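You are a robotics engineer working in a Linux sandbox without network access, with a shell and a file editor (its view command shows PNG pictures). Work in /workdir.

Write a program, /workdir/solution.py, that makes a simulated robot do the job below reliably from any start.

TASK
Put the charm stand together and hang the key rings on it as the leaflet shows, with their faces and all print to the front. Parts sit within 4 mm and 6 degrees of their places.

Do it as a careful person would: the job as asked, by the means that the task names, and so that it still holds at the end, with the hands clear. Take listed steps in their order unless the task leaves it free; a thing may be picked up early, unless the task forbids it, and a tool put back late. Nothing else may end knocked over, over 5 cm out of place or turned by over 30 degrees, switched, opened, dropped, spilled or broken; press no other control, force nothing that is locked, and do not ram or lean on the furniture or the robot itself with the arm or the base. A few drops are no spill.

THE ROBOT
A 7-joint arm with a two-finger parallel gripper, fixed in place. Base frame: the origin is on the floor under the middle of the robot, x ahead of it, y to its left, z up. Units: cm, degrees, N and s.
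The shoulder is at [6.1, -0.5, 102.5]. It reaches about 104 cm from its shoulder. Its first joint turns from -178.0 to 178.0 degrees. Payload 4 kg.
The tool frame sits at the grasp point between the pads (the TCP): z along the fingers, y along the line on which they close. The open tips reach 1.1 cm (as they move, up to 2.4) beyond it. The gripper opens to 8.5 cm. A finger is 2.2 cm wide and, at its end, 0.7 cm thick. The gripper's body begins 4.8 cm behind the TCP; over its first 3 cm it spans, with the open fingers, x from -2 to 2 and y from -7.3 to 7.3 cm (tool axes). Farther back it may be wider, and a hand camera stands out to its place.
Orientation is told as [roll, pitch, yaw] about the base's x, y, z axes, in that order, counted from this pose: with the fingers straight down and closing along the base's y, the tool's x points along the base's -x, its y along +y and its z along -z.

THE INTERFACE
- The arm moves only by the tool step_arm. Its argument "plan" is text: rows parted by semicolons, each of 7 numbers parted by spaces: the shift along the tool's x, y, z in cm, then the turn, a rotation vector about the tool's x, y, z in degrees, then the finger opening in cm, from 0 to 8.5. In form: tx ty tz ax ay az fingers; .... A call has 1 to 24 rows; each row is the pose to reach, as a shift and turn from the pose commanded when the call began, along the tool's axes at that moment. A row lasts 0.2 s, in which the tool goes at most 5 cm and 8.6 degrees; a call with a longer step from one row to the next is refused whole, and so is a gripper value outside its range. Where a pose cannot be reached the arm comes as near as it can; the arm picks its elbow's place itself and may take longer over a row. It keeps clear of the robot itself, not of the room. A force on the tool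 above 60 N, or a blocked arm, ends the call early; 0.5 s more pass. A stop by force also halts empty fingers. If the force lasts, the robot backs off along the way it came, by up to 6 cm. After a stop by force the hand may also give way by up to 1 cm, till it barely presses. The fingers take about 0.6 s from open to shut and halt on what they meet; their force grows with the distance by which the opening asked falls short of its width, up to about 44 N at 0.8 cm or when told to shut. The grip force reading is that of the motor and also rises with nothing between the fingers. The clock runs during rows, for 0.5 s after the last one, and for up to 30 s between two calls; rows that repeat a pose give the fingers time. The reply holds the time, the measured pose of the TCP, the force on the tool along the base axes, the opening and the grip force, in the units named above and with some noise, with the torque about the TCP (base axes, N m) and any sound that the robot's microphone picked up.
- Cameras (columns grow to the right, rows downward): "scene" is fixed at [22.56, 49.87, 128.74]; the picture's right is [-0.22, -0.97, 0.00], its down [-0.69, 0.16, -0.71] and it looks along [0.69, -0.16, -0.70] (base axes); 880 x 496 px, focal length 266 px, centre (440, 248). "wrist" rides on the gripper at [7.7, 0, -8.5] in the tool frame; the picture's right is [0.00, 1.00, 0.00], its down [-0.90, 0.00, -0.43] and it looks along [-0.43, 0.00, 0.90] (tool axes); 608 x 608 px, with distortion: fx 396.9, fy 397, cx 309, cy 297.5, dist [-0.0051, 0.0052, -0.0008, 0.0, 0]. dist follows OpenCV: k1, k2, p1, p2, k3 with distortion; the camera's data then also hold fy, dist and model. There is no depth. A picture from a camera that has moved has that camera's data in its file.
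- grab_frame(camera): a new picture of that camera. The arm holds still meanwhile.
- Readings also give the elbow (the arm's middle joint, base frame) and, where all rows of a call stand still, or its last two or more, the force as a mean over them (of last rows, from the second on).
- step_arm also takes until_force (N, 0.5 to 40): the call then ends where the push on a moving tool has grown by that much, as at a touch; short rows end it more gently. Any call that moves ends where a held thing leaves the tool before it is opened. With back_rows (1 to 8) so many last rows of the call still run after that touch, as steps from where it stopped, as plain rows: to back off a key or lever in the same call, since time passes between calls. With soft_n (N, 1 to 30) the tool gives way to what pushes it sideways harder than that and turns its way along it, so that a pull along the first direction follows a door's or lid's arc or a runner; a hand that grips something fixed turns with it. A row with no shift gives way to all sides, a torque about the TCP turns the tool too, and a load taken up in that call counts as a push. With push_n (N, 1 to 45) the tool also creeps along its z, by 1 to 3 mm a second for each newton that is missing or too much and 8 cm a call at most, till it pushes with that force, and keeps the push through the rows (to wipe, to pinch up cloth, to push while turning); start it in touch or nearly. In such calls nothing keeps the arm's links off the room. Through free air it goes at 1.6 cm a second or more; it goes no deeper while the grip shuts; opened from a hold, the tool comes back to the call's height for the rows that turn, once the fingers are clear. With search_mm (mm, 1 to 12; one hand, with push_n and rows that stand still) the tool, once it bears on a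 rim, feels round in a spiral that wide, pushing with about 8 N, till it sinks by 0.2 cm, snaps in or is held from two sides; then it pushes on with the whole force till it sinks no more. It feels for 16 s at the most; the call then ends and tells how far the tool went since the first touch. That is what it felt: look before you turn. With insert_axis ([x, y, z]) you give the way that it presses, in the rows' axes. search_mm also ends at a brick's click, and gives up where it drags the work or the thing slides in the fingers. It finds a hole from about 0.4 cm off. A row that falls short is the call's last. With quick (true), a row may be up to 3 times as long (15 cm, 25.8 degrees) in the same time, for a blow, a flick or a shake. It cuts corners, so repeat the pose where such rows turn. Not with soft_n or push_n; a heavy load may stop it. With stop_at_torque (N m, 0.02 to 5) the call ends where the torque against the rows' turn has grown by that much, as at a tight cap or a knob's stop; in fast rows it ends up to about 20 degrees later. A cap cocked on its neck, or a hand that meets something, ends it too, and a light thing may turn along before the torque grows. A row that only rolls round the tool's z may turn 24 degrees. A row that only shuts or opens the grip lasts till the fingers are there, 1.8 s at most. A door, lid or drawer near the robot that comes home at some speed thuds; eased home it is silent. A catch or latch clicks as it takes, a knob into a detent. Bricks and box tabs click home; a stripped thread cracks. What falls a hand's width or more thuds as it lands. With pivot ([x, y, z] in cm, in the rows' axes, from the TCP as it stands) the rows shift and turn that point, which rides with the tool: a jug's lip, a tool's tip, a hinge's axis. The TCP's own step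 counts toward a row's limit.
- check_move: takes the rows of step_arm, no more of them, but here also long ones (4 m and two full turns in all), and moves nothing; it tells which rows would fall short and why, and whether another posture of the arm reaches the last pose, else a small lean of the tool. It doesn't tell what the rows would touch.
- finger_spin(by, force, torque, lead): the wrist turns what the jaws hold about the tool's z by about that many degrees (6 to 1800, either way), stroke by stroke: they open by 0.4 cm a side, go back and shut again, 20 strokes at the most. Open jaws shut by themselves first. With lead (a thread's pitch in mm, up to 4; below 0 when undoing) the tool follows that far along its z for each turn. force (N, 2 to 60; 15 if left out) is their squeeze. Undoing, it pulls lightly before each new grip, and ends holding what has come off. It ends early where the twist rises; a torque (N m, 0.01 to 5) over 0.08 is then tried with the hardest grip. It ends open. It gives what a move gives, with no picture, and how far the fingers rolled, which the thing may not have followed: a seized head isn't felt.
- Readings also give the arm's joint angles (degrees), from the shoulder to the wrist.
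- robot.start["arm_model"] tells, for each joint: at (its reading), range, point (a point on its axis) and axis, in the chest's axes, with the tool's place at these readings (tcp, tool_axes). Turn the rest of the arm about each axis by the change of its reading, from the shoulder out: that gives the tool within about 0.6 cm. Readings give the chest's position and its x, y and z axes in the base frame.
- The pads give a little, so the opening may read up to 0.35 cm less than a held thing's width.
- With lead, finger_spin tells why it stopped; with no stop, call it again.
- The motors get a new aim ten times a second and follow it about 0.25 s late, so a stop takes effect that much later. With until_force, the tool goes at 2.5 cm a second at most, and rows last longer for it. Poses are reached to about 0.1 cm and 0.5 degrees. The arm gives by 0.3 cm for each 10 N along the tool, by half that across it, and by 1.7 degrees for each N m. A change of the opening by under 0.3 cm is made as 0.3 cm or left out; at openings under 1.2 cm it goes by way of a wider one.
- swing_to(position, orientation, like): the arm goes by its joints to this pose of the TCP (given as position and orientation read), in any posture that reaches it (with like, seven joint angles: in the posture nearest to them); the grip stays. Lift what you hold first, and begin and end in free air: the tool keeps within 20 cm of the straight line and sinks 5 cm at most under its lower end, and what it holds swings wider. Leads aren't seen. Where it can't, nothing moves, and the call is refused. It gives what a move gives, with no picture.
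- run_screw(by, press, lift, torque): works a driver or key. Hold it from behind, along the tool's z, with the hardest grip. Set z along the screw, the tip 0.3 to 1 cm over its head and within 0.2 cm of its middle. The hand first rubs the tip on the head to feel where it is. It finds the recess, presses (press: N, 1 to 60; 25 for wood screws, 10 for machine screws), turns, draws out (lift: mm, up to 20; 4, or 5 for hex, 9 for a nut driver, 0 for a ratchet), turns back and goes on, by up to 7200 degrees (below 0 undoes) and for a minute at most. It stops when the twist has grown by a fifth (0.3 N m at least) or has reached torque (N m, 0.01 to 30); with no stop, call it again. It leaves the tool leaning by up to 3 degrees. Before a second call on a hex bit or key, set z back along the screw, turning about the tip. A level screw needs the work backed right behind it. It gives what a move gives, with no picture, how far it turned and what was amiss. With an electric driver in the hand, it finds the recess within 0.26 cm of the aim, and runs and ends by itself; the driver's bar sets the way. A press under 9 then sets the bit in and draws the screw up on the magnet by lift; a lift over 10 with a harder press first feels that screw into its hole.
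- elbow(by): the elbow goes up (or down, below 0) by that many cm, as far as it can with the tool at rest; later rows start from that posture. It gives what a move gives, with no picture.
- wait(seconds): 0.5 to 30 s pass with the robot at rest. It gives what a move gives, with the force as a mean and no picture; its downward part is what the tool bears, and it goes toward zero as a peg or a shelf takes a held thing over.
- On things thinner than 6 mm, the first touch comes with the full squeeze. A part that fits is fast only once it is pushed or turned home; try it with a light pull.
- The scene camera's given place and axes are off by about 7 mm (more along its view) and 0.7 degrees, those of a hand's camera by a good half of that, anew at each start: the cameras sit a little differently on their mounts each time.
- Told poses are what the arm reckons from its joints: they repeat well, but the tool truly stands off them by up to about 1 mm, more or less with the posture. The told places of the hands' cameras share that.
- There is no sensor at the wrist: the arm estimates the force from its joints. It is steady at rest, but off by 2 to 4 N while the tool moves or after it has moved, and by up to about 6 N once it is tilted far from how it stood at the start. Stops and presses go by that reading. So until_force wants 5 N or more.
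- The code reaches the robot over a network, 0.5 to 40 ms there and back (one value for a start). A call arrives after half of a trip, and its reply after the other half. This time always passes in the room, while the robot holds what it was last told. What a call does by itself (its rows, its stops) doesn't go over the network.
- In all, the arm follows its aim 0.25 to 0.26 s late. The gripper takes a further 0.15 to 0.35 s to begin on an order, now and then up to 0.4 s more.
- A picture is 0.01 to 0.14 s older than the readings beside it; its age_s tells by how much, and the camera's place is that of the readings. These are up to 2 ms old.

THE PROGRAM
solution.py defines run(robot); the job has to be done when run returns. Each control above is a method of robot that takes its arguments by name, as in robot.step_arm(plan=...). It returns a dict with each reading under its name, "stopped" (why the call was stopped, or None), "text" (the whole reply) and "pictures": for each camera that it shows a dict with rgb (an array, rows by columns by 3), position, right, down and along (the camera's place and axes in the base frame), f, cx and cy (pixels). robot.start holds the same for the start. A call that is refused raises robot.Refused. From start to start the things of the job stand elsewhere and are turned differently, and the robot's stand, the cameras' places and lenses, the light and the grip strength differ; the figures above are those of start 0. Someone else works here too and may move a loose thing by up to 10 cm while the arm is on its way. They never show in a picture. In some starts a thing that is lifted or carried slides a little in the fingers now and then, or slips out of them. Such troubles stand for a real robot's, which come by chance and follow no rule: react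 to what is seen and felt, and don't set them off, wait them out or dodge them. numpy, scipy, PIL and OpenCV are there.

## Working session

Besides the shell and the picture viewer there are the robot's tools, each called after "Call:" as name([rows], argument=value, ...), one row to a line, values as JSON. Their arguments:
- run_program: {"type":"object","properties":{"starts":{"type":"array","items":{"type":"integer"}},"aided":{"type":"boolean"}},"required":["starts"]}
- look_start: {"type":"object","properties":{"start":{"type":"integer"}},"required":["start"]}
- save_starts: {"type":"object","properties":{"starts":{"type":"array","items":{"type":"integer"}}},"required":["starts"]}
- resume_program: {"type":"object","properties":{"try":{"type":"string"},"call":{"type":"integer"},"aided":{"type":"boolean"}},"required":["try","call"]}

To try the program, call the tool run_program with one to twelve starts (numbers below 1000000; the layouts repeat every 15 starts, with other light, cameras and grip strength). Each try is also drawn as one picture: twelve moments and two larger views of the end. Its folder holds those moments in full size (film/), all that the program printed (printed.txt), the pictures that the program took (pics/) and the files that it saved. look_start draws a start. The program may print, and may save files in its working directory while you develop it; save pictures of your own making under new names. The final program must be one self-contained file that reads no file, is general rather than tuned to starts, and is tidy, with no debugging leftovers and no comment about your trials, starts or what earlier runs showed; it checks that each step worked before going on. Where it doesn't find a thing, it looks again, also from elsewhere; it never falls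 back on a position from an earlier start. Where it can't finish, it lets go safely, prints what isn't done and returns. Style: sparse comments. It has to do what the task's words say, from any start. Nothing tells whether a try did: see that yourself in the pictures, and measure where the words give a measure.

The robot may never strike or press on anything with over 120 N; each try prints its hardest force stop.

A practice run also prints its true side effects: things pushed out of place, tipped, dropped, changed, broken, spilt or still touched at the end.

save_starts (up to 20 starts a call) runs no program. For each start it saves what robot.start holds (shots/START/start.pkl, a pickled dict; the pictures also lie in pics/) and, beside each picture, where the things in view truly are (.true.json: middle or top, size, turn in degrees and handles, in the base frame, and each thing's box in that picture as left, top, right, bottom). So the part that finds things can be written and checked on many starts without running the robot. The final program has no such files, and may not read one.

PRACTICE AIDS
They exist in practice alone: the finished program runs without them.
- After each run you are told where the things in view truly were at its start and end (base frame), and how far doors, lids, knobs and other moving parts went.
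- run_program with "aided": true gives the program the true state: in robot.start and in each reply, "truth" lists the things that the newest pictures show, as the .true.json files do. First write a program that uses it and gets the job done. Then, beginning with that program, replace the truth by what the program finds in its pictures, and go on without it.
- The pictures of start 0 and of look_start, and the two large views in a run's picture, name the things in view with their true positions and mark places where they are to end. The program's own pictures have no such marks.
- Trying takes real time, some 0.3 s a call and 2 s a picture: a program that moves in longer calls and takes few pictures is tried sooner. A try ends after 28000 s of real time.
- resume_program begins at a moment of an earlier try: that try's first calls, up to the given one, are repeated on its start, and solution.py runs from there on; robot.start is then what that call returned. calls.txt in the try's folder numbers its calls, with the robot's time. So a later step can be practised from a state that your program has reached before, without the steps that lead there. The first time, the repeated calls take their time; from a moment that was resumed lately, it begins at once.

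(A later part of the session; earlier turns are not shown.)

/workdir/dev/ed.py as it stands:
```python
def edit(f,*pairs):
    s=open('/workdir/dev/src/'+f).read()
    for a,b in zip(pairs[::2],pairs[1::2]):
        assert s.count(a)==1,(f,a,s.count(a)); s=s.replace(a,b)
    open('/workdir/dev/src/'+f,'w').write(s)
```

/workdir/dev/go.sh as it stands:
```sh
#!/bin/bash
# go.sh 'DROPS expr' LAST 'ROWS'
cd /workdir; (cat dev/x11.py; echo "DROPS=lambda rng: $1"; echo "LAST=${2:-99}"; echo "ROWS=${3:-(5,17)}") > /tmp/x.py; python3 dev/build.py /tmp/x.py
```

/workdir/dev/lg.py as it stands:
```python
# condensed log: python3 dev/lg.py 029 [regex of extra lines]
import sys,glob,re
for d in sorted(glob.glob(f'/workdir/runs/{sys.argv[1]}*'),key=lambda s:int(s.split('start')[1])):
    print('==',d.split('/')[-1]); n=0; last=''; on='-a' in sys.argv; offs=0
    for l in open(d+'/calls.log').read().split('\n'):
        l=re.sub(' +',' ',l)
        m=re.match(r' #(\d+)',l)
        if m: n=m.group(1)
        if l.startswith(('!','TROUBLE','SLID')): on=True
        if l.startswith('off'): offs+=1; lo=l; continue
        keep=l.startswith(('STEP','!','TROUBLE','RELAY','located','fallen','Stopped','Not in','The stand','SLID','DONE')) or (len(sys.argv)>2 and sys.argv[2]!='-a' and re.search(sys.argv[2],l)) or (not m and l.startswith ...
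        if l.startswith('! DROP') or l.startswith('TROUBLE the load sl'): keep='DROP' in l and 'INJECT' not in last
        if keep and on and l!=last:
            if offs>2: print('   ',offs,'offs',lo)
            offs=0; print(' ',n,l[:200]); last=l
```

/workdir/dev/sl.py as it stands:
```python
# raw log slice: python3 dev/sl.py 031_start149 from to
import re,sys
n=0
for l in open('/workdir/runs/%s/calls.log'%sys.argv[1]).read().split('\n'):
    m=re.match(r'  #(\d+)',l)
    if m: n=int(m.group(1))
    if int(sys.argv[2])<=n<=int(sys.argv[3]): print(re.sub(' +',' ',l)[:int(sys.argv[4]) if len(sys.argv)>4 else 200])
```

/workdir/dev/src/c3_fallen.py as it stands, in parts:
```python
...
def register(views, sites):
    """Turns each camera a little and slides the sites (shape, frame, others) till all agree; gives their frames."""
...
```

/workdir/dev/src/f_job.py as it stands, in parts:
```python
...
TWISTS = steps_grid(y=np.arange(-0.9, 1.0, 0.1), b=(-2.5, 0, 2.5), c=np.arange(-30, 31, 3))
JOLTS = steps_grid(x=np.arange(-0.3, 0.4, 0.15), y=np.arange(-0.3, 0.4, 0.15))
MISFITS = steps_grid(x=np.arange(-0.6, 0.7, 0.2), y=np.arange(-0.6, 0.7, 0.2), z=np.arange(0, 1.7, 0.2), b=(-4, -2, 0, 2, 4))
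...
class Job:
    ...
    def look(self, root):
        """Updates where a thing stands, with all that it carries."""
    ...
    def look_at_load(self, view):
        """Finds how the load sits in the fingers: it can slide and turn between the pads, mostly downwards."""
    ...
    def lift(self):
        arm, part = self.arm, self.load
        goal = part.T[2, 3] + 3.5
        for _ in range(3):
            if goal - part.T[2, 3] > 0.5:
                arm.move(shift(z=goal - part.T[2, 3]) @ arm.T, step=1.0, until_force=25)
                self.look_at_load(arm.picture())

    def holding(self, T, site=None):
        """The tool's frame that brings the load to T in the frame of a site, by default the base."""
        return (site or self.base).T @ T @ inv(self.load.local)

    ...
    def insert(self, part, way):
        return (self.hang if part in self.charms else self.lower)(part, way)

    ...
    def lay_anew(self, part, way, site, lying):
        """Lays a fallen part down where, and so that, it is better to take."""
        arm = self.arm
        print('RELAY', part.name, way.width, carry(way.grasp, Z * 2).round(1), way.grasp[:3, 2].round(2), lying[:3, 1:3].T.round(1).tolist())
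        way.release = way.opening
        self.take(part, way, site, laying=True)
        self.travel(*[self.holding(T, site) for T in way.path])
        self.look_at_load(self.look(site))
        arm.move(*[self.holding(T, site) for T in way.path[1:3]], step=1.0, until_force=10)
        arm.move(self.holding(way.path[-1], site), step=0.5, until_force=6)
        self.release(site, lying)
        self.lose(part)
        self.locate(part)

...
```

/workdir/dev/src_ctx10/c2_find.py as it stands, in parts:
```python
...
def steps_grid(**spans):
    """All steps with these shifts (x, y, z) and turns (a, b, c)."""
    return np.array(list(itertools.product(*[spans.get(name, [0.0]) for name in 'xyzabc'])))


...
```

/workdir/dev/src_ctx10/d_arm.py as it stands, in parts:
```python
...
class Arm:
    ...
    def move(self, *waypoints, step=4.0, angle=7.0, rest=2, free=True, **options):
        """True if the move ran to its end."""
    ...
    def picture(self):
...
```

```bash
cd /workdir
dev/go.sh '(2,3,4)' 4 '(5,14)'; cat dev/rl.sh; grep -n "def " dev/m1.py | head -30; cat dev/t65.py | head -30
```

```text
#!/bin/bash
# recovery log
for d in $(ls -d /workdir/runs/$1* | sort -t t -k3 -n); do python3 /workdir/dev/lg.py $(basename $d) "INJECT|located|RELAY|STEP|TROUBLE|^!|Stopped${3:+|$3}" | grep -v ' fallen '| awk '{k=$0; sub(/^ *[0-9]+ /,"",k); if (k ~ /^TROUBLE|posture/ && s[k]++>1) next; print}' | cut -c1-110 | head -${2:-30}; done
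6:def load(run,i,mount=None): return View(pickle.load(open(f'/workdir/runs/{run}/v{i}.pkl','rb'))['pictures']['wrist'],np.eye(4),8.5,mount)
7:def edge_offsets(items,shape,reach=2.5):
22:def draw(v,items,scale=2,crop=None,found=False):
34:def tile(ims,out='/workdir/pics/a.png',cols=2):
39:def small(v,n,label=None):
43:def getlog(run): return pickle.load(open(glob.glob(f'/workdir/runs/{run}*/log.pkl')[0],'rb'))
44:def logviews(run,mount=None,lens=None):
53:    def __init__(s,run): s.start=getlog(run)[0][2]
54:def getjob(run,name):
55:    j=Job(Dummy(run)); d={}; src=open('/workdir/dev/devtail.py').read(); exec(src[src.index('def restore'):],globals())
60:def truth(i):
65:def ortho(v,T,U,W,ur,wr,s=40,O=(0,0,0)):
75:def layout(i):
80:def closest(j,part,balls,poses):
88:def why(j,part,way):
92:def track(run,lo=0,hi=9999):
103:def draw2(v,items,s=1):
# synthetic feasibility of recovery: python3 dev/t65.py k [n]
exec(open('/workdir/dev/t64.py').read().split("\nif __name__")[0])
ENDS=[f for f in sorted(glob.glob('/workdir/runs/02[569]*/end.pkl')) if '134' not in f and '138' not in f]
src=open('/workdir/dev/devtail.py').read(); exec(src[src.index('def restore'):])
START=Dummy('029_start143')
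def stage(f,k):
    j=Job(START); seats={t:(t.parent,t.local) for t in j.parts}; restore(j,pickle.load(open(f,'rb')))
    lay=int(f.split('start')[1].split('/')[0])%15; W=pickle.load(open(f'/workdir/dev/world{lay}.pkl','rb'))
    for t in j.parts:
        t.parent,t.local=seats[t]; t.place=None
        if t in j.dishes: t.local=W[j.world.things.index(t)]
    for i,(parts,place) in enumerate(j.steps()):
        p=j.best_way(j.standing(parts),place)[1]
        if i==k: return j,p,place,lay
        p.parent,p.local,p.place=j.base,place,place
def drop(j,part,rng):
    home=part.T; s=part.shape; sol=j.world.solids([part]); P=np.r_[s.outline,s.P[::3]]
    for _ in range(200):
        if s is RAIL: R=turn(Z*rng.normal()*6)@turn(X*rng.choice([0,34,55,90,138,168,-90,-122])); d=(rng.normal()*2,rng.uniform(-8,4))
        elif s is HEADER: R=turn(Z*rng.normal()*8)@turn(X*rng.choice([90,-90,78,-78])); d=(rng.normal()*2,rng.uniform(-9,3))
        elif s is PANEL: R=turn(Z*rng.normal()*20)@turn(Y*rng.choice([90,-90,82,-82])); d=(rng.uniform(-14,14),rng.normal()*3)
        elif s is DISH: R=turn(Z*rng.uniform(0,360))@turn(X*rng.choice([0,180])); d=rng.normal(size=2)*4
        else: R=turn(Z*rng.normal()*45)@turn(X*rng.choice([90,-90])); d=rng.normal(size=2)*4
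        T=frame(carry(home,s.middle+(*d,0)),home[:3,:3]@R)@frame(-s.middle); T=shift(z=TABLE-carry(T,P)[:,2].min())@T
        for z in np.arange(0,2.5,.1):
            if distances(sol,carry(shift(z=z+.01)@T,P),0).min()>-.02:
                U=shift(z=z)@T; c=carry(U,s.middle)
                if z<.05 or distances(sol,(c*(1,1,0)+Z*(TABLE+z-.3))[None],0)[0]<-.1: return U
                break
if __name__=='__main__':
```

Call:
run_program(starts=[144,146,149,151,152,153], aided=true)

```text
start 144: the program ran to its end; ended at 971 s after 504 calls; force stops 0; side effects: none; picture: runs/033_start144/film.png
truly, at the start (base frame, cm): slotted stand base middle [56.2, 38.9, 75.2], turned -3.0 degrees; stepped side panel middle [75.0, 25.1, 85.4], turned -48.0 degrees; stepped side panel middle [80.1, 19.4, 85.4], turned -48.0 degrees; peg rail middle [33.8, 46.8, 76.1], turned 44.0 degrees; peg rail middle [29.6, 51.2, 76.1], turned 44.0 degrees; header sign middle [24.6, 56.5, 78.4], turned 44.0 degrees; price tag middle [61.6, 8.7, 76.5], turned -23.0 degrees; pink clay dish middle [70.5, -6.5, 75.1], turned 152.0 degrees; green clay dish middle [82.9, 8.2, 75.1], turned -160.0 degrees; orange cat key ring middle [26.8, 26.3, 77.3], turned -48.0 degrees; green cat key ring middle [39.2, 12.5, 77.3], turned -48.0 degrees; orange cat key ring middle [30.9, 21.7, 77.3], turned -48.0 degrees; green cat key ring middle [35.1, 17.1, 77.3], turned -48.0 degrees; blue bear key ring middle [35.4, 25.7, 77.3], turned -48.0 degrees; yellow bear key ring middle [39.5, 21.1, 77.3], turned -48.0 degrees; blue bear key ring middle [43.7, 16.5, 77.3], turned -48.0 degrees
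truly, at the end (base frame, cm): slotted stand base middle [56.2, 39.0, 75.2], turned -3.0 degrees; stepped side panel middle [67.6, 41.4, 85.4], turned -3.0 degrees; stepped side panel middle [45.2, 42.6, 85.4], turned -3.0 degrees; peg rail middle [56.4, 41.7, 95.2], turned -3.0 degrees; peg rail middle [56.2, 37.7, 86.4], turned -3.0 degrees; header sign middle [56.6, 45.6, 97.5], turned -3.0 degrees; price tag middle [61.6, 8.7, 76.5], turned -23.0 degrees; pink clay dish middle [70.5, -6.5, 75.1], turned 152.0 degrees; green clay dish middle [82.9, 8.2, 75.1], turned -160.0 degrees; orange cat key ring middle [26.8, 26.3, 77.3], turned -48.0 degrees; green cat key ring middle [39.2, 12.5, 77.3], turned -48.0 degrees; orange cat key ring middle [30.9, 21.7, 77.3], turned -48.0 degrees; green cat key ring middle [35.1, 17.1, 77.3], turned -48.0 degrees; blue bear key ring middle [35.4, 25.7, 77.3], turned -48.0 degrees; yellow bear key ring middle [39.5, 21.1, 77.3], turned -48.0 degrees; blue bear key ring middle [43.7, 16.5, 77.3], turned -48.0 degrees

start 146: the program ran to its end; ended at 506 s after 264 calls; force stops 0; side effects: none; picture: runs/033_start146/film.png
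truly, at the start (base frame, cm): slotted stand base middle [62.3, 33.5, 75.2], turned 133.0 degrees; stepped side panel middle [86.0, 31.2, 85.4], turned -48.0 degrees; stepped side panel middle [91.0, 25.6, 85.4], turned -48.0 degrees; peg rail middle [39.9, 43.2, 76.1], turned 21.0 degrees; peg rail middle [37.7, 48.8, 76.1], turned 21.0 degrees; header sign middle [35.0, 55.7, 78.4], turned 21.0 degrees; price tag middle [78.1, 19.9, 76.5], turned -70.0 degrees; pink clay dish middle [72.9, 8.9, 75.1], turned -91.0 degrees; green clay dish middle [74.6, -7.4, 75.1], turned -120.0 degrees; orange cat key ring middle [45.0, 24.1, 77.3], turned -53.0 degrees; green cat key ring middle [56.2, 9.2, 77.3], turned -53.0 degrees; orange cat key ring middle [48.7, 19.1, 77.3], turned -53.0 degrees; green cat key ring middle [52.5, 14.2, 77.3], turned -53.0 degrees; blue bear key ring middle [53.5, 22.8, 77.3], turned -53.0 degrees; yellow bear key ring middle [57.3, 17.8, 77.3], turned -53.0 degrees; blue bear key ring middle [61.0, 12.9, 77.3], turned -53.0 degrees
truly, at the end (base frame, cm): slotted stand base middle [65.4, 38.2, 75.2], turned -15.0 degrees; stepped side panel middle [77.0, 38.2, 85.4], turned -15.0 degrees; stepped side panel middle [55.4, 44.1, 85.4], turned -15.0 degrees; peg rail middle [66.1, 40.9, 95.2], turned -15.0 degrees; peg rail middle [65.1, 37.0, 86.4], turned -15.0 degrees; header sign middle [67.2, 44.6, 97.5], turned -15.0 degrees; price tag middle [78.1, 19.9, 76.5], turned -70.0 degrees; pink clay dish middle [72.9, 8.9, 75.1], turned -91.0 degrees; green clay dish middle [74.6, -7.4, 75.1], turned -120.0 degrees; orange cat key ring middle [45.0, 24.1, 77.3], turned -53.0 degrees; green cat key ring middle [56.2, 9.2, 77.3],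 turned -53.0 degrees; orange cat key ring middle [48.7, 19.1, 77.3], turned -53.0 degrees; green cat key ring middle [52.5, 14.2, 77.3], turned -53.0 degrees; blue bear key ring middle [53.5, 22.8, 77.3], turned -53.0 degrees; yellow bear key ring middle [57.3, 17.8, 77.3], turned -53.0 degrees; blue bear key ring middle [61.0, 12.9, 77.3], turned -53.0 degrees

start 149: the program ran to its end; ended at 508 s after 241 calls; force stops 0; side effects: none; picture: runs/033_start149/film.png
truly, at the start (base frame, cm): slotted stand base middle [61.3, 37.9, 75.2], turned 60.0 degrees; stepped side panel middle [76.7, 20.1, 85.4], turned -49.0 degrees; stepped side panel middle [81.7, 14.4, 85.4], turned -49.0 degrees; peg rail middle [34.8, 38.4, 76.1], turned 32.0 degrees; peg rail middle [31.6, 43.5, 76.1], turned 32.0 degrees; header sign middle [27.8, 49.8, 78.4], turned 32.0 degrees; price tag middle [65.7, 7.5, 76.5], turned -20.0 degrees; pink clay dish middle [82.1, 3.6, 75.1], turned 70.0 degrees; green clay dish middle [68.1, -8.3, 75.1], turned -157.0 degrees; orange cat key ring middle [39.8, 20.5, 77.3], turned -42.0 degrees; green cat key ring middle [53.6, 8.0, 77.3], turned -42.0 degrees; orange cat key ring middle [44.4, 16.3, 77.3], turned -42.0 degrees; green cat key ring middle [49.0, 12.2, 77.3], turned -42.0 degrees; blue bear key ring middle [48.4, 20.8, 77.3], turned -42.0 degrees; yellow bear key ring middle [53.0, 16.6, 77.3], turned -42.0 degrees; blue bear key ring middle [57.6, 12.4, 77.3], turned -42.0 degrees
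truly, at the end (base frame, cm): slotted stand base middle [62.5, 38.0, 75.2], turned -14.0 degrees; stepped side panel middle [74.1, 38.2, 85.4], turned -14.0 degrees; stepped side panel middle [52.4, 43.6, 85.4], turned -14.0 degrees; peg rail middle [63.1, 40.6, 95.2], turned -14.0 degrees; peg rail middle [62.2, 36.7, 86.4], turned -14.0 degrees; header sign middle [64.1, 44.4, 97.5], turned -14.0 degrees; price tag middle [65.7, 7.5, 76.5], turned -20.0 degrees; pink clay dish middle [82.1, 3.6, 75.1], turned 70.0 degrees; green clay dish middle [68.1, -8.3, 75.1], turned -157.0 degrees; orange cat key ring middle [39.8, 20.5, 77.3], turned -42.0 degrees; green cat key ring middle [53.6, 8.0, 77.3], turned -42.0 degrees; orange cat key ring middle [44.4, 16.3, 77.3], turned -42.0 degrees; green cat key ring middle [49.0, 12.2, 77.3], turned -42.0 degrees; blue bear key ring middle [48.4, 20.8, 77.3], turned -42.0 degrees; yellow bear key ring middle [53.0, 16.6, 77.3], turned -42.0 degrees; blue bear key ring middle [57.6, 12.4, 77.3], turned -42.0 degrees

start 151: the program ran to its end; ended at 602 s after 257 calls; force stops 0; side effects: none; picture: runs/033_start151/film.png
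truly, at the start (base frame, cm): slotted stand base middle [62.4, 38.4, 75.2], turned 62.0 degrees; stepped side panel middle [73.6, 18.0, 85.4], turned -39.0 degrees; stepped side panel middle [79.6, 13.3, 85.4], turned -39.0 degrees; peg rail middle [32.8, 38.3, 76.1], turned 50.0 degrees; peg rail middle [28.2, 42.1, 76.1], turned 50.0 degrees; header sign middle [22.6, 46.8, 78.4], turned 50.0 degrees; price tag middle [57.2, 9.4, 76.5], turned -31.0 degrees; pink clay dish middle [73.6, 0.7, 75.1], turned -130.0 degrees; green clay dish middle [51.5, -0.5, 75.1], turned 35.0 degrees; orange cat key ring middle [32.0, 21.8, 77.3], turned -27.0 degrees; green cat key ring middle [48.5, 13.3, 77.3], turned -27.0 degrees; orange cat key ring middle [37.5, 19.0, 77.3], turned -27.0 degrees; green cat key ring middle [43.0, 16.1, 77.3], turned -27.0 degrees; blue bear key ring middle [40.3, 24.3, 77.3], turned -27.0 degrees; yellow bear key ring middle [45.8, 21.4, 77.3], turned -27.0 degrees; blue bear key ring middle [51.3, 18.6, 77.3], turned -27.0 degrees
truly, at the end (base frame, cm): slotted stand base middle [61.6, 40.1, 75.2], turned -13.0 degrees; stepped side panel middle [73.2, 40.5, 85.4], turned -13.0 degrees; stepped side panel middle [51.4, 45.6, 85.4], turned -13.0 degrees; peg rail middle [62.2, 42.7, 95.2], turned -13.0 degrees; peg rail middle [61.3, 38.8, 86.4], turned -13.0 degrees; header sign middle [63.1, 46.5, 97.5], turned -13.0 degrees; price tag middle [57.2, 9.4, 76.5], turned -31.0 degrees; pink clay dish middle [73.6, 0.7, 75.1], turned -130.0 degrees; green clay dish middle [51.5, -0.5, 75.1], turned 35.0 degrees; orange cat key ring middle [32.2, 21.8, 77.3], turned -28.0 degrees; green cat key ring middle [48.7, 13.1, 77.3], turned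 -28.0 degrees; orange cat key ring middle [37.7, 18.9, 77.3], turned -28.0 degrees; green cat key ring middle [43.2, 16.0, 77.3], turned -28.0 degrees; blue bear key ring middle [40.5, 24.2, 77.3], turned -28.0 degrees; yellow bear key ring middle [46.0, 21.3, 77.3], turned -28.0 degrees; blue bear key ring middle [51.5, 18.4, 77.3], turned -28.0 degrees

start 152: the program ran to its end; ended at 852 s after 447 calls; force stops 0; side effects: none; picture: runs/033_start152/film.png
truly, at the start (base frame, cm): slotted stand base middle [66.0, 36.2, 75.2], turned -162.0 degrees; stepped side panel middle [73.7, 17.1, 85.4], turned -44.0 degrees; stepped side panel middle [79.1, 11.8, 85.4], turned -44.0 degrees; peg rail middle [45.9, 48.0, 76.1], turned 42.0 degrees; peg rail middle [41.9, 52.5, 76.1], turned 42.0 degrees; header sign middle [37.0, 58.0, 78.4], turned 42.0 degrees; price tag middle [60.1, 1.7, 76.5], turned -59.0 degrees; pink clay dish middle [92.6, 8.0, 75.1], turned 76.0 degrees; green clay dish middle [81.3, -1.3, 75.1], turned -35.0 degrees; orange cat key ring middle [37.6, 19.2, 77.3], turned -30.0 degrees; green cat key ring middle [53.8, 10.1, 77.3], turned -30.0 degrees; orange cat key ring middle [43.0, 16.2, 77.3], turned -30.0 degrees; green cat key ring middle [48.4, 13.1, 77.3], turned -30.0 degrees; blue bear key ring middle [46.0, 21.4, 77.3], turned -30.0 degrees; yellow bear key ring middle [51.4, 18.3, 77.3], turned -30.0 degrees; blue bear key ring middle [56.8, 15.3, 77.3], turned -30.0 degrees
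truly, at the end (base frame, cm): slotted stand base middle [61.0, 34.3, 75.2], turned -23.0 degrees; stepped side panel middle [72.5, 32.7, 85.4], turned -23.0 degrees; stepped side panel middle [51.8, 41.5, 85.4], turned -23.0 degrees; peg rail middle [62.0, 36.8, 95.2], turned -23.0 degrees; peg rail middle [60.4, 33.1, 86.4], turned -23.0 degrees; header sign middle [49.7, 53.3, 75.8], turned 19.0 degrees; price tag middle [60.1, 1.7, 76.5], turned -59.0 degrees; pink clay dish middle [92.6, 8.0, 75.1], turned 76.0 degrees; green clay dish middle [81.3, -1.3, 75.1], turned -35.0 degrees; orange cat key ring middle [37.6, 19.2, 77.3], turned -30.0 degrees; green cat key ring middle [53.8, 10.1, 77.3], turned -30.0 degrees; orange cat key ring middle [43.0, 16.2, 77.3], turned -30.0 degrees; green cat key ring middle [48.4, 13.1, 77.3], turned -30.0 degrees; blue bear key ring middle [46.0, 21.4, 77.3], turned -30.0 degrees; yellow bear key ring middle [51.4, 18.3, 77.3], turned -30.0 degrees; blue bear key ring middle [56.8, 15.3, 77.3], turned -30.0 degrees

start 153: the program ran to its end; ended at 907 s after 497 calls; force stops 0; side effects: none; picture: runs/033_start153/film.png
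truly, at the start (base frame, cm): slotted stand base middle [56.7, 32.2, 75.2], turned 162.0 degrees; stepped side panel middle [76.2, 17.2, 85.4], turned -43.0 degrees; stepped side panel middle [81.7, 12.0, 85.4], turned -43.0 degrees; peg rail middle [35.5, 42.3, 76.1], turned 41.0 degrees; peg rail middle [31.5, 46.8, 76.1], turned 41.0 degrees; header sign middle [26.7, 52.3, 78.4], turned 41.0 degrees; price tag middle [68.2, 2.9, 76.5], turned -17.0 degrees; pink clay dish middle [58.6, -5.3, 75.1], turned 91.0 degrees; green clay dish middle [76.1, -4.4, 75.1], turned 163.0 degrees; orange cat key ring middle [37.2, 18.7, 77.3], turned -55.0 degrees; green cat key ring middle [47.8, 3.4, 77.3], turned -55.0 degrees; orange cat key ring middle [40.7, 13.6, 77.3], turned -55.0 degrees; green cat key ring middle [44.2, 8.5, 77.3], turned -55.0 degrees; blue bear key ring middle [45.7, 17.0, 77.3], turned -55.0 degrees; yellow bear key ring middle [49.2, 11.9, 77.3], turned -55.0 degrees; blue bear key ring middle [52.7, 6.8, 77.3], turned -55.0 degrees
truly, at the end (base frame, cm): slotted stand base middle [57.9, 32.4, 75.2], turned -24.0 degrees; stepped side panel middle [49.0, 39.8, 85.4], turned -24.0 degrees; peg rail middle [59.0, 34.8, 95.2], turned -25.0 degrees; peg rail middle [57.4, 31.2, 86.4], turned -24.0 degrees; header sign middle [31.7, 56.1, 75.8], turned 29.0 degrees; pink clay dish middle [58.6, -5.3, 75.1], turned 91.0 degrees; orange cat key ring middle [37.2, 18.7, 77.3], turned -55.0 degrees; green cat key ring middle [47.8, 3.4, 77.3], turned -55.0 degrees; orange cat key ring middle [40.7, 13.6, 77.3], turned -55.0 degrees; green cat key ring middle [44.2, 8.5, 77.3], turned -55.0 degrees; blue bear key ring middle [45.7, 17.0, 77.3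], turned -55.0 degrees; yellow bear key ring middle [49.2, 11.9, 77.3], turned -55.0 degrees; blue bear key ring middle [52.7, 6.8, 77.3], turned -55.0 degrees; yellow bear key ring middle [42.1, 22.2, 77.3], turned -55.0 degrees; rail holder middle [30.3, 48.1, 74.8], turned -49.0 degrees
```

```bash
cd /workdir; dev/rl.sh 033 32
```

```text
== 033_start144
  74 ! INJECT rail
  84 located rail [30.1 51. 75.6] axes up [-0. 0.69 0.72]
  84 STEP rail 0.3 tilt 0 0.9 4.0
  102 STEP rail 1.43 tilt 26 0.9 0.1
  113 ! INJECT rail
  123 located rail [36.4 44.1 76.3] axes up [-0. -0.59 -0.81]
  123 RELAY rail 5.8 [ 0. -2.1 2.4] [0. 0.97 0.26] [[0.0, 0.0, -1.0], [0.0, 1.0, 0.0]]
  155 located rail [55.5 43. 98.2] axes up [ 0. -1. 0.]
  155 RELAY rail 0.9 [-11.8 0. 1.6] [1. 0. 0.] [[0.0, 0.0, 1.0], [0.0, -1.0, 0.0]]
  173 ! posture
  189 located rail [55.5 43.1 95.4] axes up [ 0. 1. -0.01]
  189 STEP rail 1.43 tilt 26 0.9 0.1
  216 STEP header 1.43 tilt 26 0.9 0.1
  227 ! INJECT header
  237 located header [27.8 60.4 75.8] axes up [-0.11 -0.99 -0.02]
  237 RELAY header 7.800000000000001 [0.3 0.7 3.9] [0.26 0.97 0. ] [[0.0, 0.0, -1.0], [0.0, 1.0, 0.0]]
  248 TROUBLE the base is not where it was
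  297 located header [27.9 60.4 75.8] axes up [-0.11 -0.99 -0.02]
  297 RELAY header 7.800000000000001 [0.3 0.7 3.9] [0.26 0.97 0. ] [[0.0, 0.0, -1.0], [0.0, 1.0, 0.0]]
  308 TROUBLE the base is not where it was
  350 located header [28. 60.4 75.8] axes up [-0.11 -0.99 -0.02]
  350 RELAY header 7.800000000000001 [0.3 0.7 3.9] [0.26 0.97 0. ] [[0.0, 0.0, -1.0], [0.0, 1.0, 0.0]]
  398 ! posture
  405 located header [28.2 60.4 75.8] axes up [-0.1 -0.99 -0.02]
  405 RELAY header 7.800000000000001 [0.3 0.7 3.9] [0.26 0.97 0. ] [[0.0, 0.0, -1.0], [0.0, 1.0, 0.0]]
  429 located header [54.2 42.9 97.1] axes up [ 0. -1. -0.]
  429 RELAY header 0.9 [-11.8 0. 1.2] [1. 0. 0.] [[0.0, 0.0, 1.0], [0.0, -1.0, 0.0]]
  467 located header [55.6 44.3 97.1] axes up [-0. 1. 0.1]
  467 STEP header 0.42 tilt 25 0.9 1.9
  493 DONE
== 033_start146
  106 ! INJECT rail
  116 located rail [37.2 46.6 76.8] axes up [ 0. -0.93 0.38]
  116 RELAY rail 5.8 [ 0. -2.2 1.9] [ 0. 0.91 -0.42] [[0.0, 0.0, -1.0], [0.0, -1.0, 0.0]]
  148 located rail [65.5 42.4 98.2] axes up [-0. -1. -0.02]
  148 STEP rail 1.2 tilt 18 0.9 0.2
  175 STEP rail 1.3 tilt 34 0.9 0.1
  186 ! INJECT rail
  196 located rail [40. 43.3 76. ] axes up [0. 0.02 1. ]
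  196 STEP rail 1.3 tilt 34 0.9 0.1
  214 STEP header 1.11 tilt 42 0.9 0.3
  222 ! INJECT header
  239 located header [35.3 55.7 78.4] axes up [0. 0. 1.]
  239 STEP header 1.11 tilt 42 0.9 0.3
  263 DONE
== 033_start149
  86 ! INJECT rail
  103 located rail [31.9 43.2 75.5] axes up [-0. 0.69 0.72]
  103 STEP rail 0.27 tilt 15 0.9 4.3
  121 STEP rail 1.43 tilt 26 0.9 0.1
  139 ! INJECT rail
  149 located rail [32.4 35.5 76.1] axes up [0.02 0.42 0.91]
  149 STEP rail 0.47 tilt 25 0.9 2.2
  169 STEP header 1.3 tilt 34 0.9 0.1
  180 ! INJECT header
  190 located header [41.2 48.7 76.1] axes up [-0.04 0.95 0.32]
  190 RELAY header 7.800000000000001 [ 0.6 -0.5 3.9] [ 0.42 -0.91 0. ] [[0.0, 0.0, 1.0], [0.0, -1.0, 0.0]]
  214 located header [62.6 42.9 97.1] axes up [-0. 1. 0.1]
  214 STEP header 0.36 tilt 35 0.9 2.1
  240 DONE
== 033_start151
  86 ! INJECT rail
  96 located rail [28.2 41.8 75.6] axes up [0. 0.69 0.72]
  96 STEP rail 0.28 tilt 15 0.9 4.3
  114 STEP rail 1.43 tilt 26 0.9 0.1
  122 ! INJECT rail
  132 located rail [34.9 36.3 75. ] axes up [0. 0.67 0.75]
  132 STEP rail 0.47 tilt 25 0.9 2.2
  150 STEP header 1.24 tilt 34 0.9 0.1
  168 ! INJECT header
  178 located header [29. 46.6 75.9] axes up [-0.11 0.99 -0. ]
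  178 RELAY header 7.800000000000001 [ 0.6 -0.5 3.9] [ 0.42 -0.91 0. ] [[0.0, 0.0, 1.0], [0.0, -1.0, 0.0]]
  189 SLID
  202 located header [61.8 45.4 97.1] axes up [0.01 1. 0.09]
  202 STEP header 0.24 tilt 30 0.9 2.8
  206 ! posture
  210 TROUBLE the header is not where it was
  219 located header [61.8 45.1 97.1] axes up [0.01 1. 0.1 ]
  219 STEP header 0.07 tilt 45 0.9 2.2
  237 TROUBLE the header is not quite in its place
  254 DONE
== 033_start152
  86 ! INJECT rail
  96 located rail [42. 52.6 76.1] axes up [0. 0. 1.]
  96 STEP rail 0.54 tilt 0 0.9 1.8
  121 STEP rail 1.43 tilt 26 0.9 0.1
  132 ! INJECT rail
  142 located rail [38.4 56. 75.8] axes up [0. 0.8 0.6]
  142 STEP rail 0.43 tilt 15 0.9 2.5
  151 ! posture
  173 STEP header 1.3 tilt 34 0.9 0.1
  185 ! INJECT header
  195 located header [46. 56.5 75.9] axes up [-0.1 0.99 0.01]
  195 RELAY header 7.800000000000001 [ 0.6 -0.5 3.9] [ 0.42 -0.91 0. ] [[0.0, 0.0, 1.0], [0.0, -1.0, 0.0]]
  206 TROUBLE the base is not where it was
  241 located header [46.1 56.4 75.9] axes up [-0.11 0.99 0.02]
  241 RELAY header 7.800000000000001 [ 0.6 -0.5 3.9] [ 0.42 -0.91 0. ] [[0.0, 0.0, 1.0], [0.0, -1.0, 0.0]]
  252 TROUBLE the base is not where it was
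  287 located header [46.1 56.4 75.9] axes up [-0.1 0.99 0.01]
  287 RELAY header 7.800000000000001 [ 0.6 -0.5 3.9] [ 0.42 -0.91 0. ] [[0.0, 0.0, 1.0], [0.0, -1.0, 0.0]]
  333 located header [46.2 56.3 75.9] axes up [-0.1 0.99 0.01]
  333 RELAY header 7.800000000000001 [ 0.6 -0.5 3.9] [ 0.42 -0.91 0. ] [[0.0, 0.0, 1.0], [0.0, -1.0, 0.0]]
  379 located header [46.3 56.2 75.9] axes up [-0.1 0.99 0.02]
  379 RELAY header 7.800000000000001 [ 0.6 -0.5 3.9] [ 0.42 -0.91 0. ] [[0.0, 0.0, 1.0], [0.0, -1.0, 0.0]]
  425 located header [46.4 56.2 75.9] axes up [-0.1 0.99 0.02]
  425 RELAY header 7.800000000000001 [ 0.6 -0.5 3.9] [ 0.42 -0.91 0. ] [[0.0, 0.0, 1.0], [0.0, -1.0, 0.0]]
  436 ! DROP header [ 50.8 54. 100.3]
  442 DONE
== 033_start153
  108 ! INJECT rail
  118 located rail [30.9 46.2 76.1] axes up [0. 0.01 1. ]
  118 STEP rail 0.52 tilt 0 0.9 1.8
  136 STEP rail 1.43 tilt 26 0.9 0.1
  147 ! INJECT rail
  157 located rail [35.1 42.5 76. ] axes up [0. 0.01 1. ]
  157 STEP rail 1.43 tilt 26 0.9 0.1
  175 STEP header 1.43 tilt 26 0.9 0.1
  186 ! INJECT header
  203 located header [32.4 56.4 75.7] axes up [-0.1 -1. -0. ]
  203 RELAY header 7.800000000000001 [-5.3 0.7 3.9] [-0.26 0.97 0. ] [[0.0, 0.0, -1.0], [0.0, -1.0, 0.0]]
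  215 TROUBLE the base is not where it was
  257 located header [32.3 56.4 75.8] axes up [-0.1 -0.99 -0. ]
  257 RELAY header 7.800000000000001 [-5.3 0.7 3.9] [-0.26 0.97 0. ] [[0.0, 0.0, -1.0], [0.0, -1.0, 0.0]]
  269 TROUBLE the base is not where it was
  311 located header [32.2 56.4 75.8] axes up [-0.1 -1. -0.02]
  311 RELAY header 7.800000000000001 [-5.3 0.7 3.9] [-0.26 0.97 0. ] [[0.0, 0.0, -1.0], [0.0, -1.0, 0.0]]
  365 located header [32.1 56.2 75.8] axes up [-0.1 -1. -0.02]
  365 RELAY header 7.800000000000001 [-5.3 0.7 3.9] [-0.26 0.97 0. ] [[0.0, 0.0, -1.0], [0.0, -1.0, 0.0]]
  419 located header [32. 56.1 75.8] axes up [-0.1 -0.99 -0.02]
  419 RELAY header 7.800000000000001 [-5.3 0.7 3.9] [-0.26 0.97 0. ] [[0.0, 0.0, -1.0], [0.0, -1.0, 0.0]]
  473 located header [31.9 56.1 75.8] axes up [-0.1 -0.99 -0.02]
  473 RELAY header 7.800000000000001 [-5.3 0.7 3.9] [-0.26 0.97 0. ] [[0.0, 0.0, -1.0], [0.0, -1.0, 0.0]]
  496 DONE
```

```bash
cd /workdir; python3 dev/sl.py 033_start152 203 208 150; python3 dev/sl.py 033_start153 212 216 150;  python3 dev/sl.py 033_start152 430 442 130; cat dev/t62.py; python3 dev/t62.py 033_start152:206 033_start153:215 033_start151:210
```

```text
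 #203 step_ until_force=25 t=436 p=[45.91, 56.3, 80.71] w=7.80 F=[2, 2, -3] q= 
load [-0.04 -0.01 -0.03 -0.01 -0.02 -0.22] 0.93 123 7.8
 #206 step_ t=442 p=[61.61, 39.22, 103.47] w=7.80 F=[-1, 0, -2] q=[30, 54, -52, 41, 65, 94, -83] 
look base [-1.07 -2.11 -0. -0.01 0.01 -1.48] 0.29 101
TROUBLE the base is not where it was
 #214 step_ t=439 p=[55.16, 36.67, 102.17] w=7.80 F=[-1, 1, -1] q=[24, 48, -47, 50, 43, 91, 46] 
 #215 step_ t=442 p=[63.47, 35.1, 103.36] w=7.80 F=[-2, 0, -1] q=[25, 54, -50, 34, 54, 96, 106] 
look base [ 0. 0. 0. 0. -0. -0.] 0.0 0
TROUBLE the base is not where it was
 #431 step_ until_force=12 t=836 p=[46.32, 56.15, 77.14] w=8.52 F=[0, 1, -1] q= 
 #432 step_ t=838 p=[46.31, 56.17, 77.19] w=7.80 F=[0, 0, 1] q= 
held [-0.05 -0.07 0.05 0.16 0.11 0.1 ] 7.8
 #433 step_ until_force=25 t=841 p=[46.37, 56.16, 80.71] w=7.80 F=[2, 1, -4] q= 
load [-0.04 -0.01 -0.06 -0.02 0.07 -0.12] 0.9 124 7.8
 #436 step_ t=844 p=[51.63, 50.25, 101.83] w=0.00 F=[0, 1, -1] q=[33, 51, -59, 53, -118, -83, 119] heard: thud | stopped in row 10
TROUBLE the load slipped out of the fingers
! DROP header [ 50.8 54. 100.3]
 #437 step_ until_force=15 t=849 p=[49.83, 49.83, 111.48] w=0.00 F=[0, 1, -3] q=[38, 47, -59, 39, -119, -95, 126] 
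 #442 step_ t=852 p=[40.79, 39.65, 114.7] w=0.00 F=[2, 2, 0] q= 
DONE
SAVED end at call 442

exec(open('/workdir/dev/m1.py').read())
ims=[]
for a in sys.argv[1:]:
    run,ks=a.split(':'); V=logviews(run)
    for k in ks.split(','):
        k=max(i for i in V if i<=int(k)); ims.append(small(V[k],380,run[-3:]+' %d'%k))
tile(ims,cols=min(4,len(ims)))
```

View /workdir/pics/a.png

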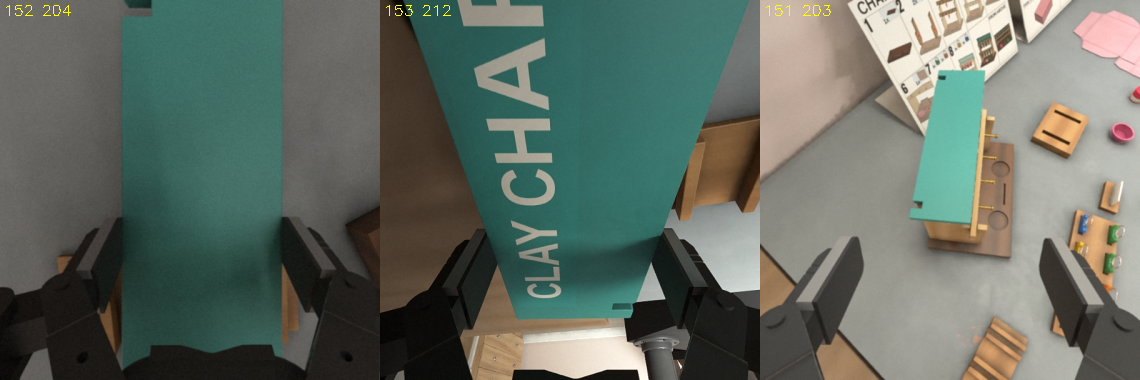

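```bash
cd /workdir; python3 dev/sl.py 033_start151 207 211 150; python3 dev/sl.py 033_start151 222 254 110 | grep -v '^ #'; grep -h '^look \(rail\|header\) ' runs/033*/calls.log | grep -v holder | awk '{print $2, $(NF-1), $NF}' | tr '\n' ';'; python3 dev/score.py 033 | tail -8
```

```text
 #207 swing t=503 p=[37.53, 42.25, 114.59] w=8.53 F=[2, 2, -2] q=[-7, 19, -81, 92, -143, -51, 151] 
 #210 step_ t=508 p=[50.32, 36.84, 98.02] w=2.15 F=[-1, 1, 1] q=[3, 54, -37, 138, 14, -82, 123] 
look header [-0.31 0.03 0.04 -0.03 -0.07 -0.08] 0.15 287
TROUBLE the header is not where it was
look header [-0.08 0.35 -0.3 -0.12 -0.01 -0.13] 0.77 330
held [ 0.02 -0.01 0. -0.13 0.19 0.23] 0.93
load [-0. 0.01 -0.22 -0. -0.13 -0.02] 0.87 95 0.88
look base [ 0.26 -0.14 0.11 -0.05 0. -0.08] 0.91 687
load [-0.08 0.02 0.2 -0.01 0.34 0.06] 0.97 97 0.88
look base [-0.05 -0.01 0.04 -0. -0.04 0. ] 0.92 626
load [-0.08 0.02 0.21 -0. 0.31 0.05] 0.98 96 0.88
off [ 0.11 0.01 0.21 0.35 -0.46 0.05]
look base [0.02 0.05 0.09 0. 0. 0.1 ] 0.88 1177
seen header [-0.1 0.01 0.42 0.16 1.57 0.02] 0.99 193
TROUBLE the header is not quite in its place
look base [-0.05 -0.01 0.03 0.07 -0.07 -0.16] 0.9 1206
held [-0.01 -0.01 0.01 0.04 0.09 0.05] 0.93
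off [-0.03 -0.02 0.42 0.1 0.17 0.04]
off [ 0.01 -0. 0.38 0.26 -0.13 0.05]
look base [ 0.03 -0.01 0.01 -0.04 -0.04 -0.01] 0.87 1465
seen header [-0.02 -0.02 0.04 -0.33 0.03 -0.02] 0.97 374
DONE
SAVED end at call 254

rail 0.99 327;rail 0.88 378;rail 0.83 248;rail 0.91 228;header 0.9 271;header 0.9 272;header 0.9 272;header 0.89 270;header 0.96 120;header 0.89 208;rail 0.9 380;rail 0.96 316;rail 1.0 212;header 1.0 193;rail 1.0 332;rail 0.98 342;header 0.96 274;header 0.75 198;rail 0.99 342;rail 0.64 358;header 0.92 290;header 0.15 287;header 0.77 330;rail 0.98 279;rail 0.88 372;header 0.92 249;header 0.93 250;header 0.92 248;header 0.85 251;header 0.94 251;header 0.89 251;rail 0.99 279;rail 1.0 217;header 0.99 196;header 0.99 196;header 1.0 196;header 0.99 196;header 0.99 196;header 0.99 194;033_start149
   241 pink clay 34 -23 -1.9 0 0; green clay 10 -38 -1.9 0 0; price tag 10 -22 -1 -6 0; orange cat -10 -21 -7.2 -28 0; green cat -4.4 -27 -7.2 -28 0; orange cat -15 -24 -7.2 -28 0; green cat -14 -27 -7.2 -28 0; blue bear -2 -22 -16 -28 0; yellow bear -1.6 -25 -16 -28 0; blue bear -12 -22 -16 -28 0; yellow bear -12 -25 -16 -28 0
033_start151
   255 pink clay 27 -30 -1.9 0 0; green clay -6.8 -36 -1.9 0 0; price tag 2.7 -24 -1 -18 0; orange cat -11 -24 -7.2 -15 0; green cat -10 -26 -7.2 -15 0; orange cat -21 -24 -7.2 -15 0; green cat -14 -28 -7.2 -15 0; blue bear -9.4 -23 -16 -15 0; yellow bear -8.4 -24 -16 -15 0; blue bear -7.4 -26 -16 -15 0; yellow bear -18 -24 -16 -15 0
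033_start152
   443 header -18 6.5 -22 42 88; pink clay 46 -6.3 -1.9 0 0; green clay 26 -19 -1.9 0 0; price tag 12 -24 -1 -36 0; orange cat -2 -22 -7.2 -7 0; green cat -0.81 -23 -7.2 -7 0; orange cat -12 -22 -7.2 -7 0; green cat -4.7 -23 -7.2 -7 0; blue bear -1.3 -20 -16 -7 0; yellow bear -0.08 -21 -16 -7 0; blue bear 1.1 -21 -16 -7 0; yellow bear -10 -21 -16 -7 0
033_start153
   497 panel -22 0.14 -0.05 0 0; rail -32 4.5 -12 -25 0; rail -32 0.47 -20 -25 0; header -34 4.4 -22 53 91; pink clay 22 -29 -1.9 0 0; green clay 25 -21 -1.9 0 0; price tag 21 -16 -1 7 0; orange cat -5.8 -19 -7.2 -31 0; green cat -0.29 -26 -7.2 -31 0; orange cat -11 -22 -7.2 -31 0; green cat -10 -26 -7.2 -31 0; blue bear 2.6 -21 -16 -31 0; yellow bear -7.8 -18 -16 -31 0; blue bear -7.4 -21 -16 -31 0; yellow bear -18 -18 -16 -31 0
```

```bash
cd /workdir; cat > /tmp/e.py <<'EOF'
import sys; sys.path.insert(0,'/workdir/dev')
from ed import edit
edit('f_job.py',
'''        self.look_at_load(self.look(site))
        arm.move(*[self.holding(T, site) for T in way.path[1:3]]''','''        self.look_at_load(arm.picture())
        arm.move(*[self.holding(T, site) for T in way.path[1:3]]''',
'''JOLTS = steps_grid(x=np.arange(-0.3, 0.4, 0.15), y=np.arange(-0.3, 0.4, 0.15))''',
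'''JOLTS = steps_grid(**dict.fromkeys('xyz', np.arange(-0.45, 0.5, 0.15)))''')
EOF
python3 /tmp/e.py; dev/go.sh '(5,6,7,8,10,13)' 99 '(3,12)'
```

```text
(no output)
```

Call:
run_program(starts=[154,155,156,157], aided=true)

```text
start 154: the program ran to its end; ended at 1239 s after 723 calls; force stops 0; side effects: none; picture: runs/034_start154/film.png
truly, at the start (base frame, cm): slotted stand base middle [66.1, 30.3, 75.2], turned 40.0 degrees; stepped side panel middle [81.0, 14.9, 85.4], turned -17.0 degrees; stepped side panel middle [88.2, 12.7, 85.4], turned -17.0 degrees; peg rail middle [42.5, 33.9, 76.1], turned 48.0 degrees; peg rail middle [38.0, 37.9, 76.1], turned 48.0 degrees; header sign middle [32.5, 42.8, 78.4], turned 48.0 degrees; price tag middle [75.6, -2.4, 76.5], turned -77.0 degrees; pink clay dish middle [67.7, 6.2, 75.1], turned -79.0 degrees; green clay dish middle [79.6, -16.0, 75.1], turned 131.0 degrees; orange cat key ring middle [42.6, 11.9, 77.3], turned -47.0 degrees; green cat key ring middle [55.4, -1.6, 77.3], turned -47.0 degrees; orange cat key ring middle [46.9, 7.4, 77.3], turned -47.0 degrees; green cat key ring middle [51.1, 2.9, 77.3], turned -47.0 degrees; blue bear key ring middle [51.2, 11.5, 77.3], turned -47.0 degrees; yellow bear key ring middle [55.5, 7.0, 77.3], turned -47.0 degrees; blue bear key ring middle [59.7, 2.5, 77.3], turned -47.0 degrees
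truly, at the end (base frame, cm): slotted stand base middle [66.5, 32.6, 75.2], turned -19.0 degrees; stepped side panel middle [78.1, 31.7, 85.4], turned -19.0 degrees; stepped side panel middle [56.9, 39.1, 85.4], turned -20.0 degrees; peg rail middle [67.4, 35.1, 95.2], turned -19.0 degrees; peg rail middle [66.1, 31.4, 86.3], turned -19.0 degrees; header sign middle [68.7, 38.8, 97.5], turned -19.0 degrees; price tag middle [64.4, 26.4, 77.5], turned -19.0 degrees; pink clay dish middle [58.8, 29.5, 77.0], turned -43.0 degrees; green clay dish middle [70.6, 25.4, 77.0], turned 171.0 degrees; orange cat key ring middle [58.7, 33.2, 84.4], turned -23.0 degrees; green cat key ring middle [72.8, 28.3, 84.4], turned -20.0 degrees; orange cat key ring middle [50.3, 14.8, 77.3], turned -118.0 degrees; green cat key ring middle [63.6, 31.7, 84.4], turned -20.0 degrees; blue bear key ring middle [51.5, 11.5, 77.3], turned -47.0 degrees; yellow bear key ring middle [58.2, 1.7, 75.9], turned 53.0 degrees; blue bear key ring middle [60.0, 36.9, 93.3], turned -20.0 degrees

start 155: the program ran to its end; ended at 1016 s after 718 calls; force stops 0; side effects: none; picture: runs/034_start155/film.png
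truly, at the start (base frame, cm): slotted stand base middle [63.7, 38.6, 75.2], turned -28.0 degrees; stepped side panel middle [82.3, 22.7, 85.4], turned -20.0 degrees; stepped side panel middle [89.4, 20.2, 85.4], turned -20.0 degrees; peg rail middle [40.5, 43.8, 76.1], turned 49.0 degrees; peg rail middle [36.0, 47.8, 76.1], turned 49.0 degrees; header sign middle [30.5, 52.6, 78.4], turned 49.0 degrees; price tag middle [70.6, 15.5, 76.5], turned -58.0 degrees; pink clay dish middle [63.3, 11.8, 75.1], turned -65.0 degrees; green clay dish middle [74.7, -6.3, 75.1], turned 152.0 degrees; orange cat key ring middle [38.2, 30.1, 77.3], turned -49.0 degrees; green cat key ring middle [50.4, 16.1, 77.3], turned -49.0 degrees; orange cat key ring middle [42.2, 25.4, 77.3], turned -49.0 degrees; green cat key ring middle [46.3, 20.7, 77.3], turned -49.0 degrees; blue bear key ring middle [46.8, 29.4, 77.3], turned -49.0 degrees; yellow bear key ring middle [50.8, 24.7, 77.3], turned -49.0 degrees; blue bear key ring middle [54.9, 20.0, 77.3], turned -49.0 degrees
truly, at the end (base frame, cm): slotted stand base middle [63.8, 38.4, 75.2], turned -14.0 degrees; stepped side panel middle [75.4, 38.6, 85.4], turned -14.0 degrees; stepped side panel middle [53.6, 44.0, 85.4], turned -14.0 degrees; peg rail middle [64.4, 41.0, 95.1], turned -14.0 degrees; peg rail middle [63.4, 37.1, 86.3], turned -14.0 degrees; header sign middle [65.4, 44.8, 97.5], turned -14.0 degrees; price tag middle [62.2, 32.0, 77.5], turned -14.0 degrees; pink clay dish middle [56.4, 34.6, 77.0], turned -18.0 degrees; green clay dish middle [68.6, 31.6, 77.1], turned -160.0 degrees; orange cat key ring middle [65.8, 36.1, 84.4], turned -14.0 degrees; green cat key ring middle [61.0, 37.3, 84.4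], turned -14.0 degrees; orange cat key ring middle [56.0, 38.5, 84.4], turned -14.0 degrees; green cat key ring middle [70.6, 34.9, 84.4], turned -15.0 degrees; blue bear key ring middle [66.7, 40.0, 93.2], turned -14.0 degrees; yellow bear key ring middle [61.8, 41.2, 93.2], turned -16.0 degrees; blue bear key ring middle [57.0, 42.5, 93.2], turned -14.0 degrees

start 156: the program ran to its end; ended at 1003 s after 575 calls; force stops 0; side effects: none; picture: runs/034_start156/film.png
truly, at the start (base frame, cm): slotted stand base middle [70.3, 33.5, 75.2], turned 53.0 degrees; stepped side panel middle [83.2, 15.2, 85.4], turned -57.0 degrees; stepped side panel middle [87.4, 8.8, 85.4], turned -57.0 degrees; peg rail middle [41.4, 36.5, 76.1], turned 31.0 degrees; peg rail middle [38.3, 41.7, 76.1], turned 31.0 degrees; header sign middle [34.6, 48.0, 78.4], turned 31.0 degrees; price tag middle [72.2, 9.2, 76.5], turned -22.0 degrees; pink clay dish middle [78.0, -12.5, 75.1], turned -81.0 degrees; green clay dish middle [69.6, -4.1, 75.1], turned 39.0 degrees; orange cat key ring middle [44.2, 25.3, 77.3], turned -61.0 degrees; green cat key ring middle [53.2, 9.0, 77.3], turned -61.0 degrees; orange cat key ring middle [47.2, 19.8, 77.3], turned -61.0 degrees; green cat key ring middle [50.2, 14.4, 77.3], turned -61.0 degrees; blue bear key ring middle [52.5, 22.7, 77.3], turned -61.0 degrees; yellow bear key ring middle [55.4, 17.3, 77.3], turned -61.0 degrees; blue bear key ring middle [58.4, 11.9, 77.3], turned -61.0 degrees
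truly, at the end (base frame, cm): slotted stand base middle [69.4, 33.5, 75.2], turned -12.0 degrees; stepped side panel middle [81.0, 34.1, 85.4], turned -12.0 degrees; stepped side panel middle [59.1, 38.7, 85.4], turned -12.0 degrees; peg rail middle [70.0, 36.1, 95.1], turned -12.0 degrees; peg rail middle [69.2, 32.2, 86.3], turned -12.0 degrees; header sign middle [70.8, 39.9, 97.5], turned -12.0 degrees; price tag middle [68.2, 27.0, 77.5], turned -12.0 degrees; pink clay dish middle [62.2, 29.4, 77.0], turned -26.0 degrees; green clay dish middle [74.5, 26.9, 77.0], turned 90.0 degrees; orange cat key ring middle [61.7, 33.4, 84.4], turned -11.0 degrees; green cat key ring middle [66.6, 32.4, 84.4], turned -12.0 degrees; orange cat key ring middle [71.5, 31.2, 84.4], turned -8.0 degrees; green cat key ring middle [76.4, 30.3, 84.4], turned -12.0 degrees; blue bear key ring middle [72.5, 35.3, 93.2], turned -11.0 degrees; yellow bear key ring middle [67.4, 36.2, 93.2], turned -12.0 degrees; blue bear key ring middle [62.5, 37.2, 93.2], turned -12.0 degrees

start 157: the program ran to its end; ended at 1207 s after 673 calls; force stops 0; side effects: none; picture: runs/034_start157/film.png
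truly, at the start (base frame, cm): slotted stand base middle [68.8, 32.1, 75.2], turned -49.0 degrees; stepped side panel middle [82.6, 15.4, 85.4], turned -41.0 degrees; stepped side panel middle [88.3, 10.3, 85.4], turned -41.0 degrees; peg rail middle [40.6, 40.1, 76.1], turned 46.0 degrees; peg rail middle [36.3, 44.3, 76.1], turned 46.0 degrees; header sign middle [31.1, 49.4, 78.4], turned 46.0 degrees; price tag middle [75.0, 3.8, 76.5], turned -37.0 degrees; pink clay dish middle [83.5, -1.2, 75.1], turned 68.0 degrees; green clay dish middle [63.6, -0.9, 75.1], turned -90.0 degrees; orange cat key ring middle [43.6, 25.3, 77.3], turned -55.0 degrees; green cat key ring middle [54.2, 10.1, 77.3], turned -55.0 degrees; orange cat key ring middle [47.1, 20.3, 77.3], turned -55.0 degrees; green cat key ring middle [50.6, 15.2, 77.3], turned -55.0 degrees; blue bear key ring middle [52.0, 23.7, 77.3], turned -55.0 degrees; yellow bear key ring middle [55.6, 18.6, 77.3], turned -55.0 degrees; blue bear key ring middle [59.1, 13.5, 77.3], turned -55.0 degrees
truly, at the end (base frame, cm): slotted stand base middle [66.6, 36.0, 75.2], turned -15.0 degrees; stepped side panel middle [78.2, 36.0, 85.4], turned -15.0 degrees; stepped side panel middle [56.5, 41.7, 85.4], turned -15.0 degrees; peg rail middle [67.3, 38.6, 95.1], turned -15.0 degrees; peg rail middle [66.3, 34.7, 86.3], turned -15.0 degrees; header sign middle [68.3, 42.4, 97.5], turned -15.0 degrees; price tag middle [64.9, 29.6, 77.5], turned -15.0 degrees; pink clay dish middle [59.2, 32.3, 77.0], turned 134.0 degrees; green clay dish middle [71.2, 29.1, 77.0], turned -40.0 degrees; orange cat key ring middle [45.5, 28.9, 75.9], turned -6.0 degrees; green cat key ring middle [63.6, 34.7, 84.4], turned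 -15.0 degrees; orange cat key ring middle [58.7, 35.8, 84.4], turned -19.0 degrees; green cat key ring middle [73.2, 32.0, 84.4], turned -15.0 degrees; blue bear key ring middle [69.6, 37.6, 93.2], turned -14.0 degrees; yellow bear key ring middle [64.8, 38.8, 93.2], turned -18.0 degrees; blue bear key ring middle [59.9, 40.1, 93.2], turned -16.0 degrees
```

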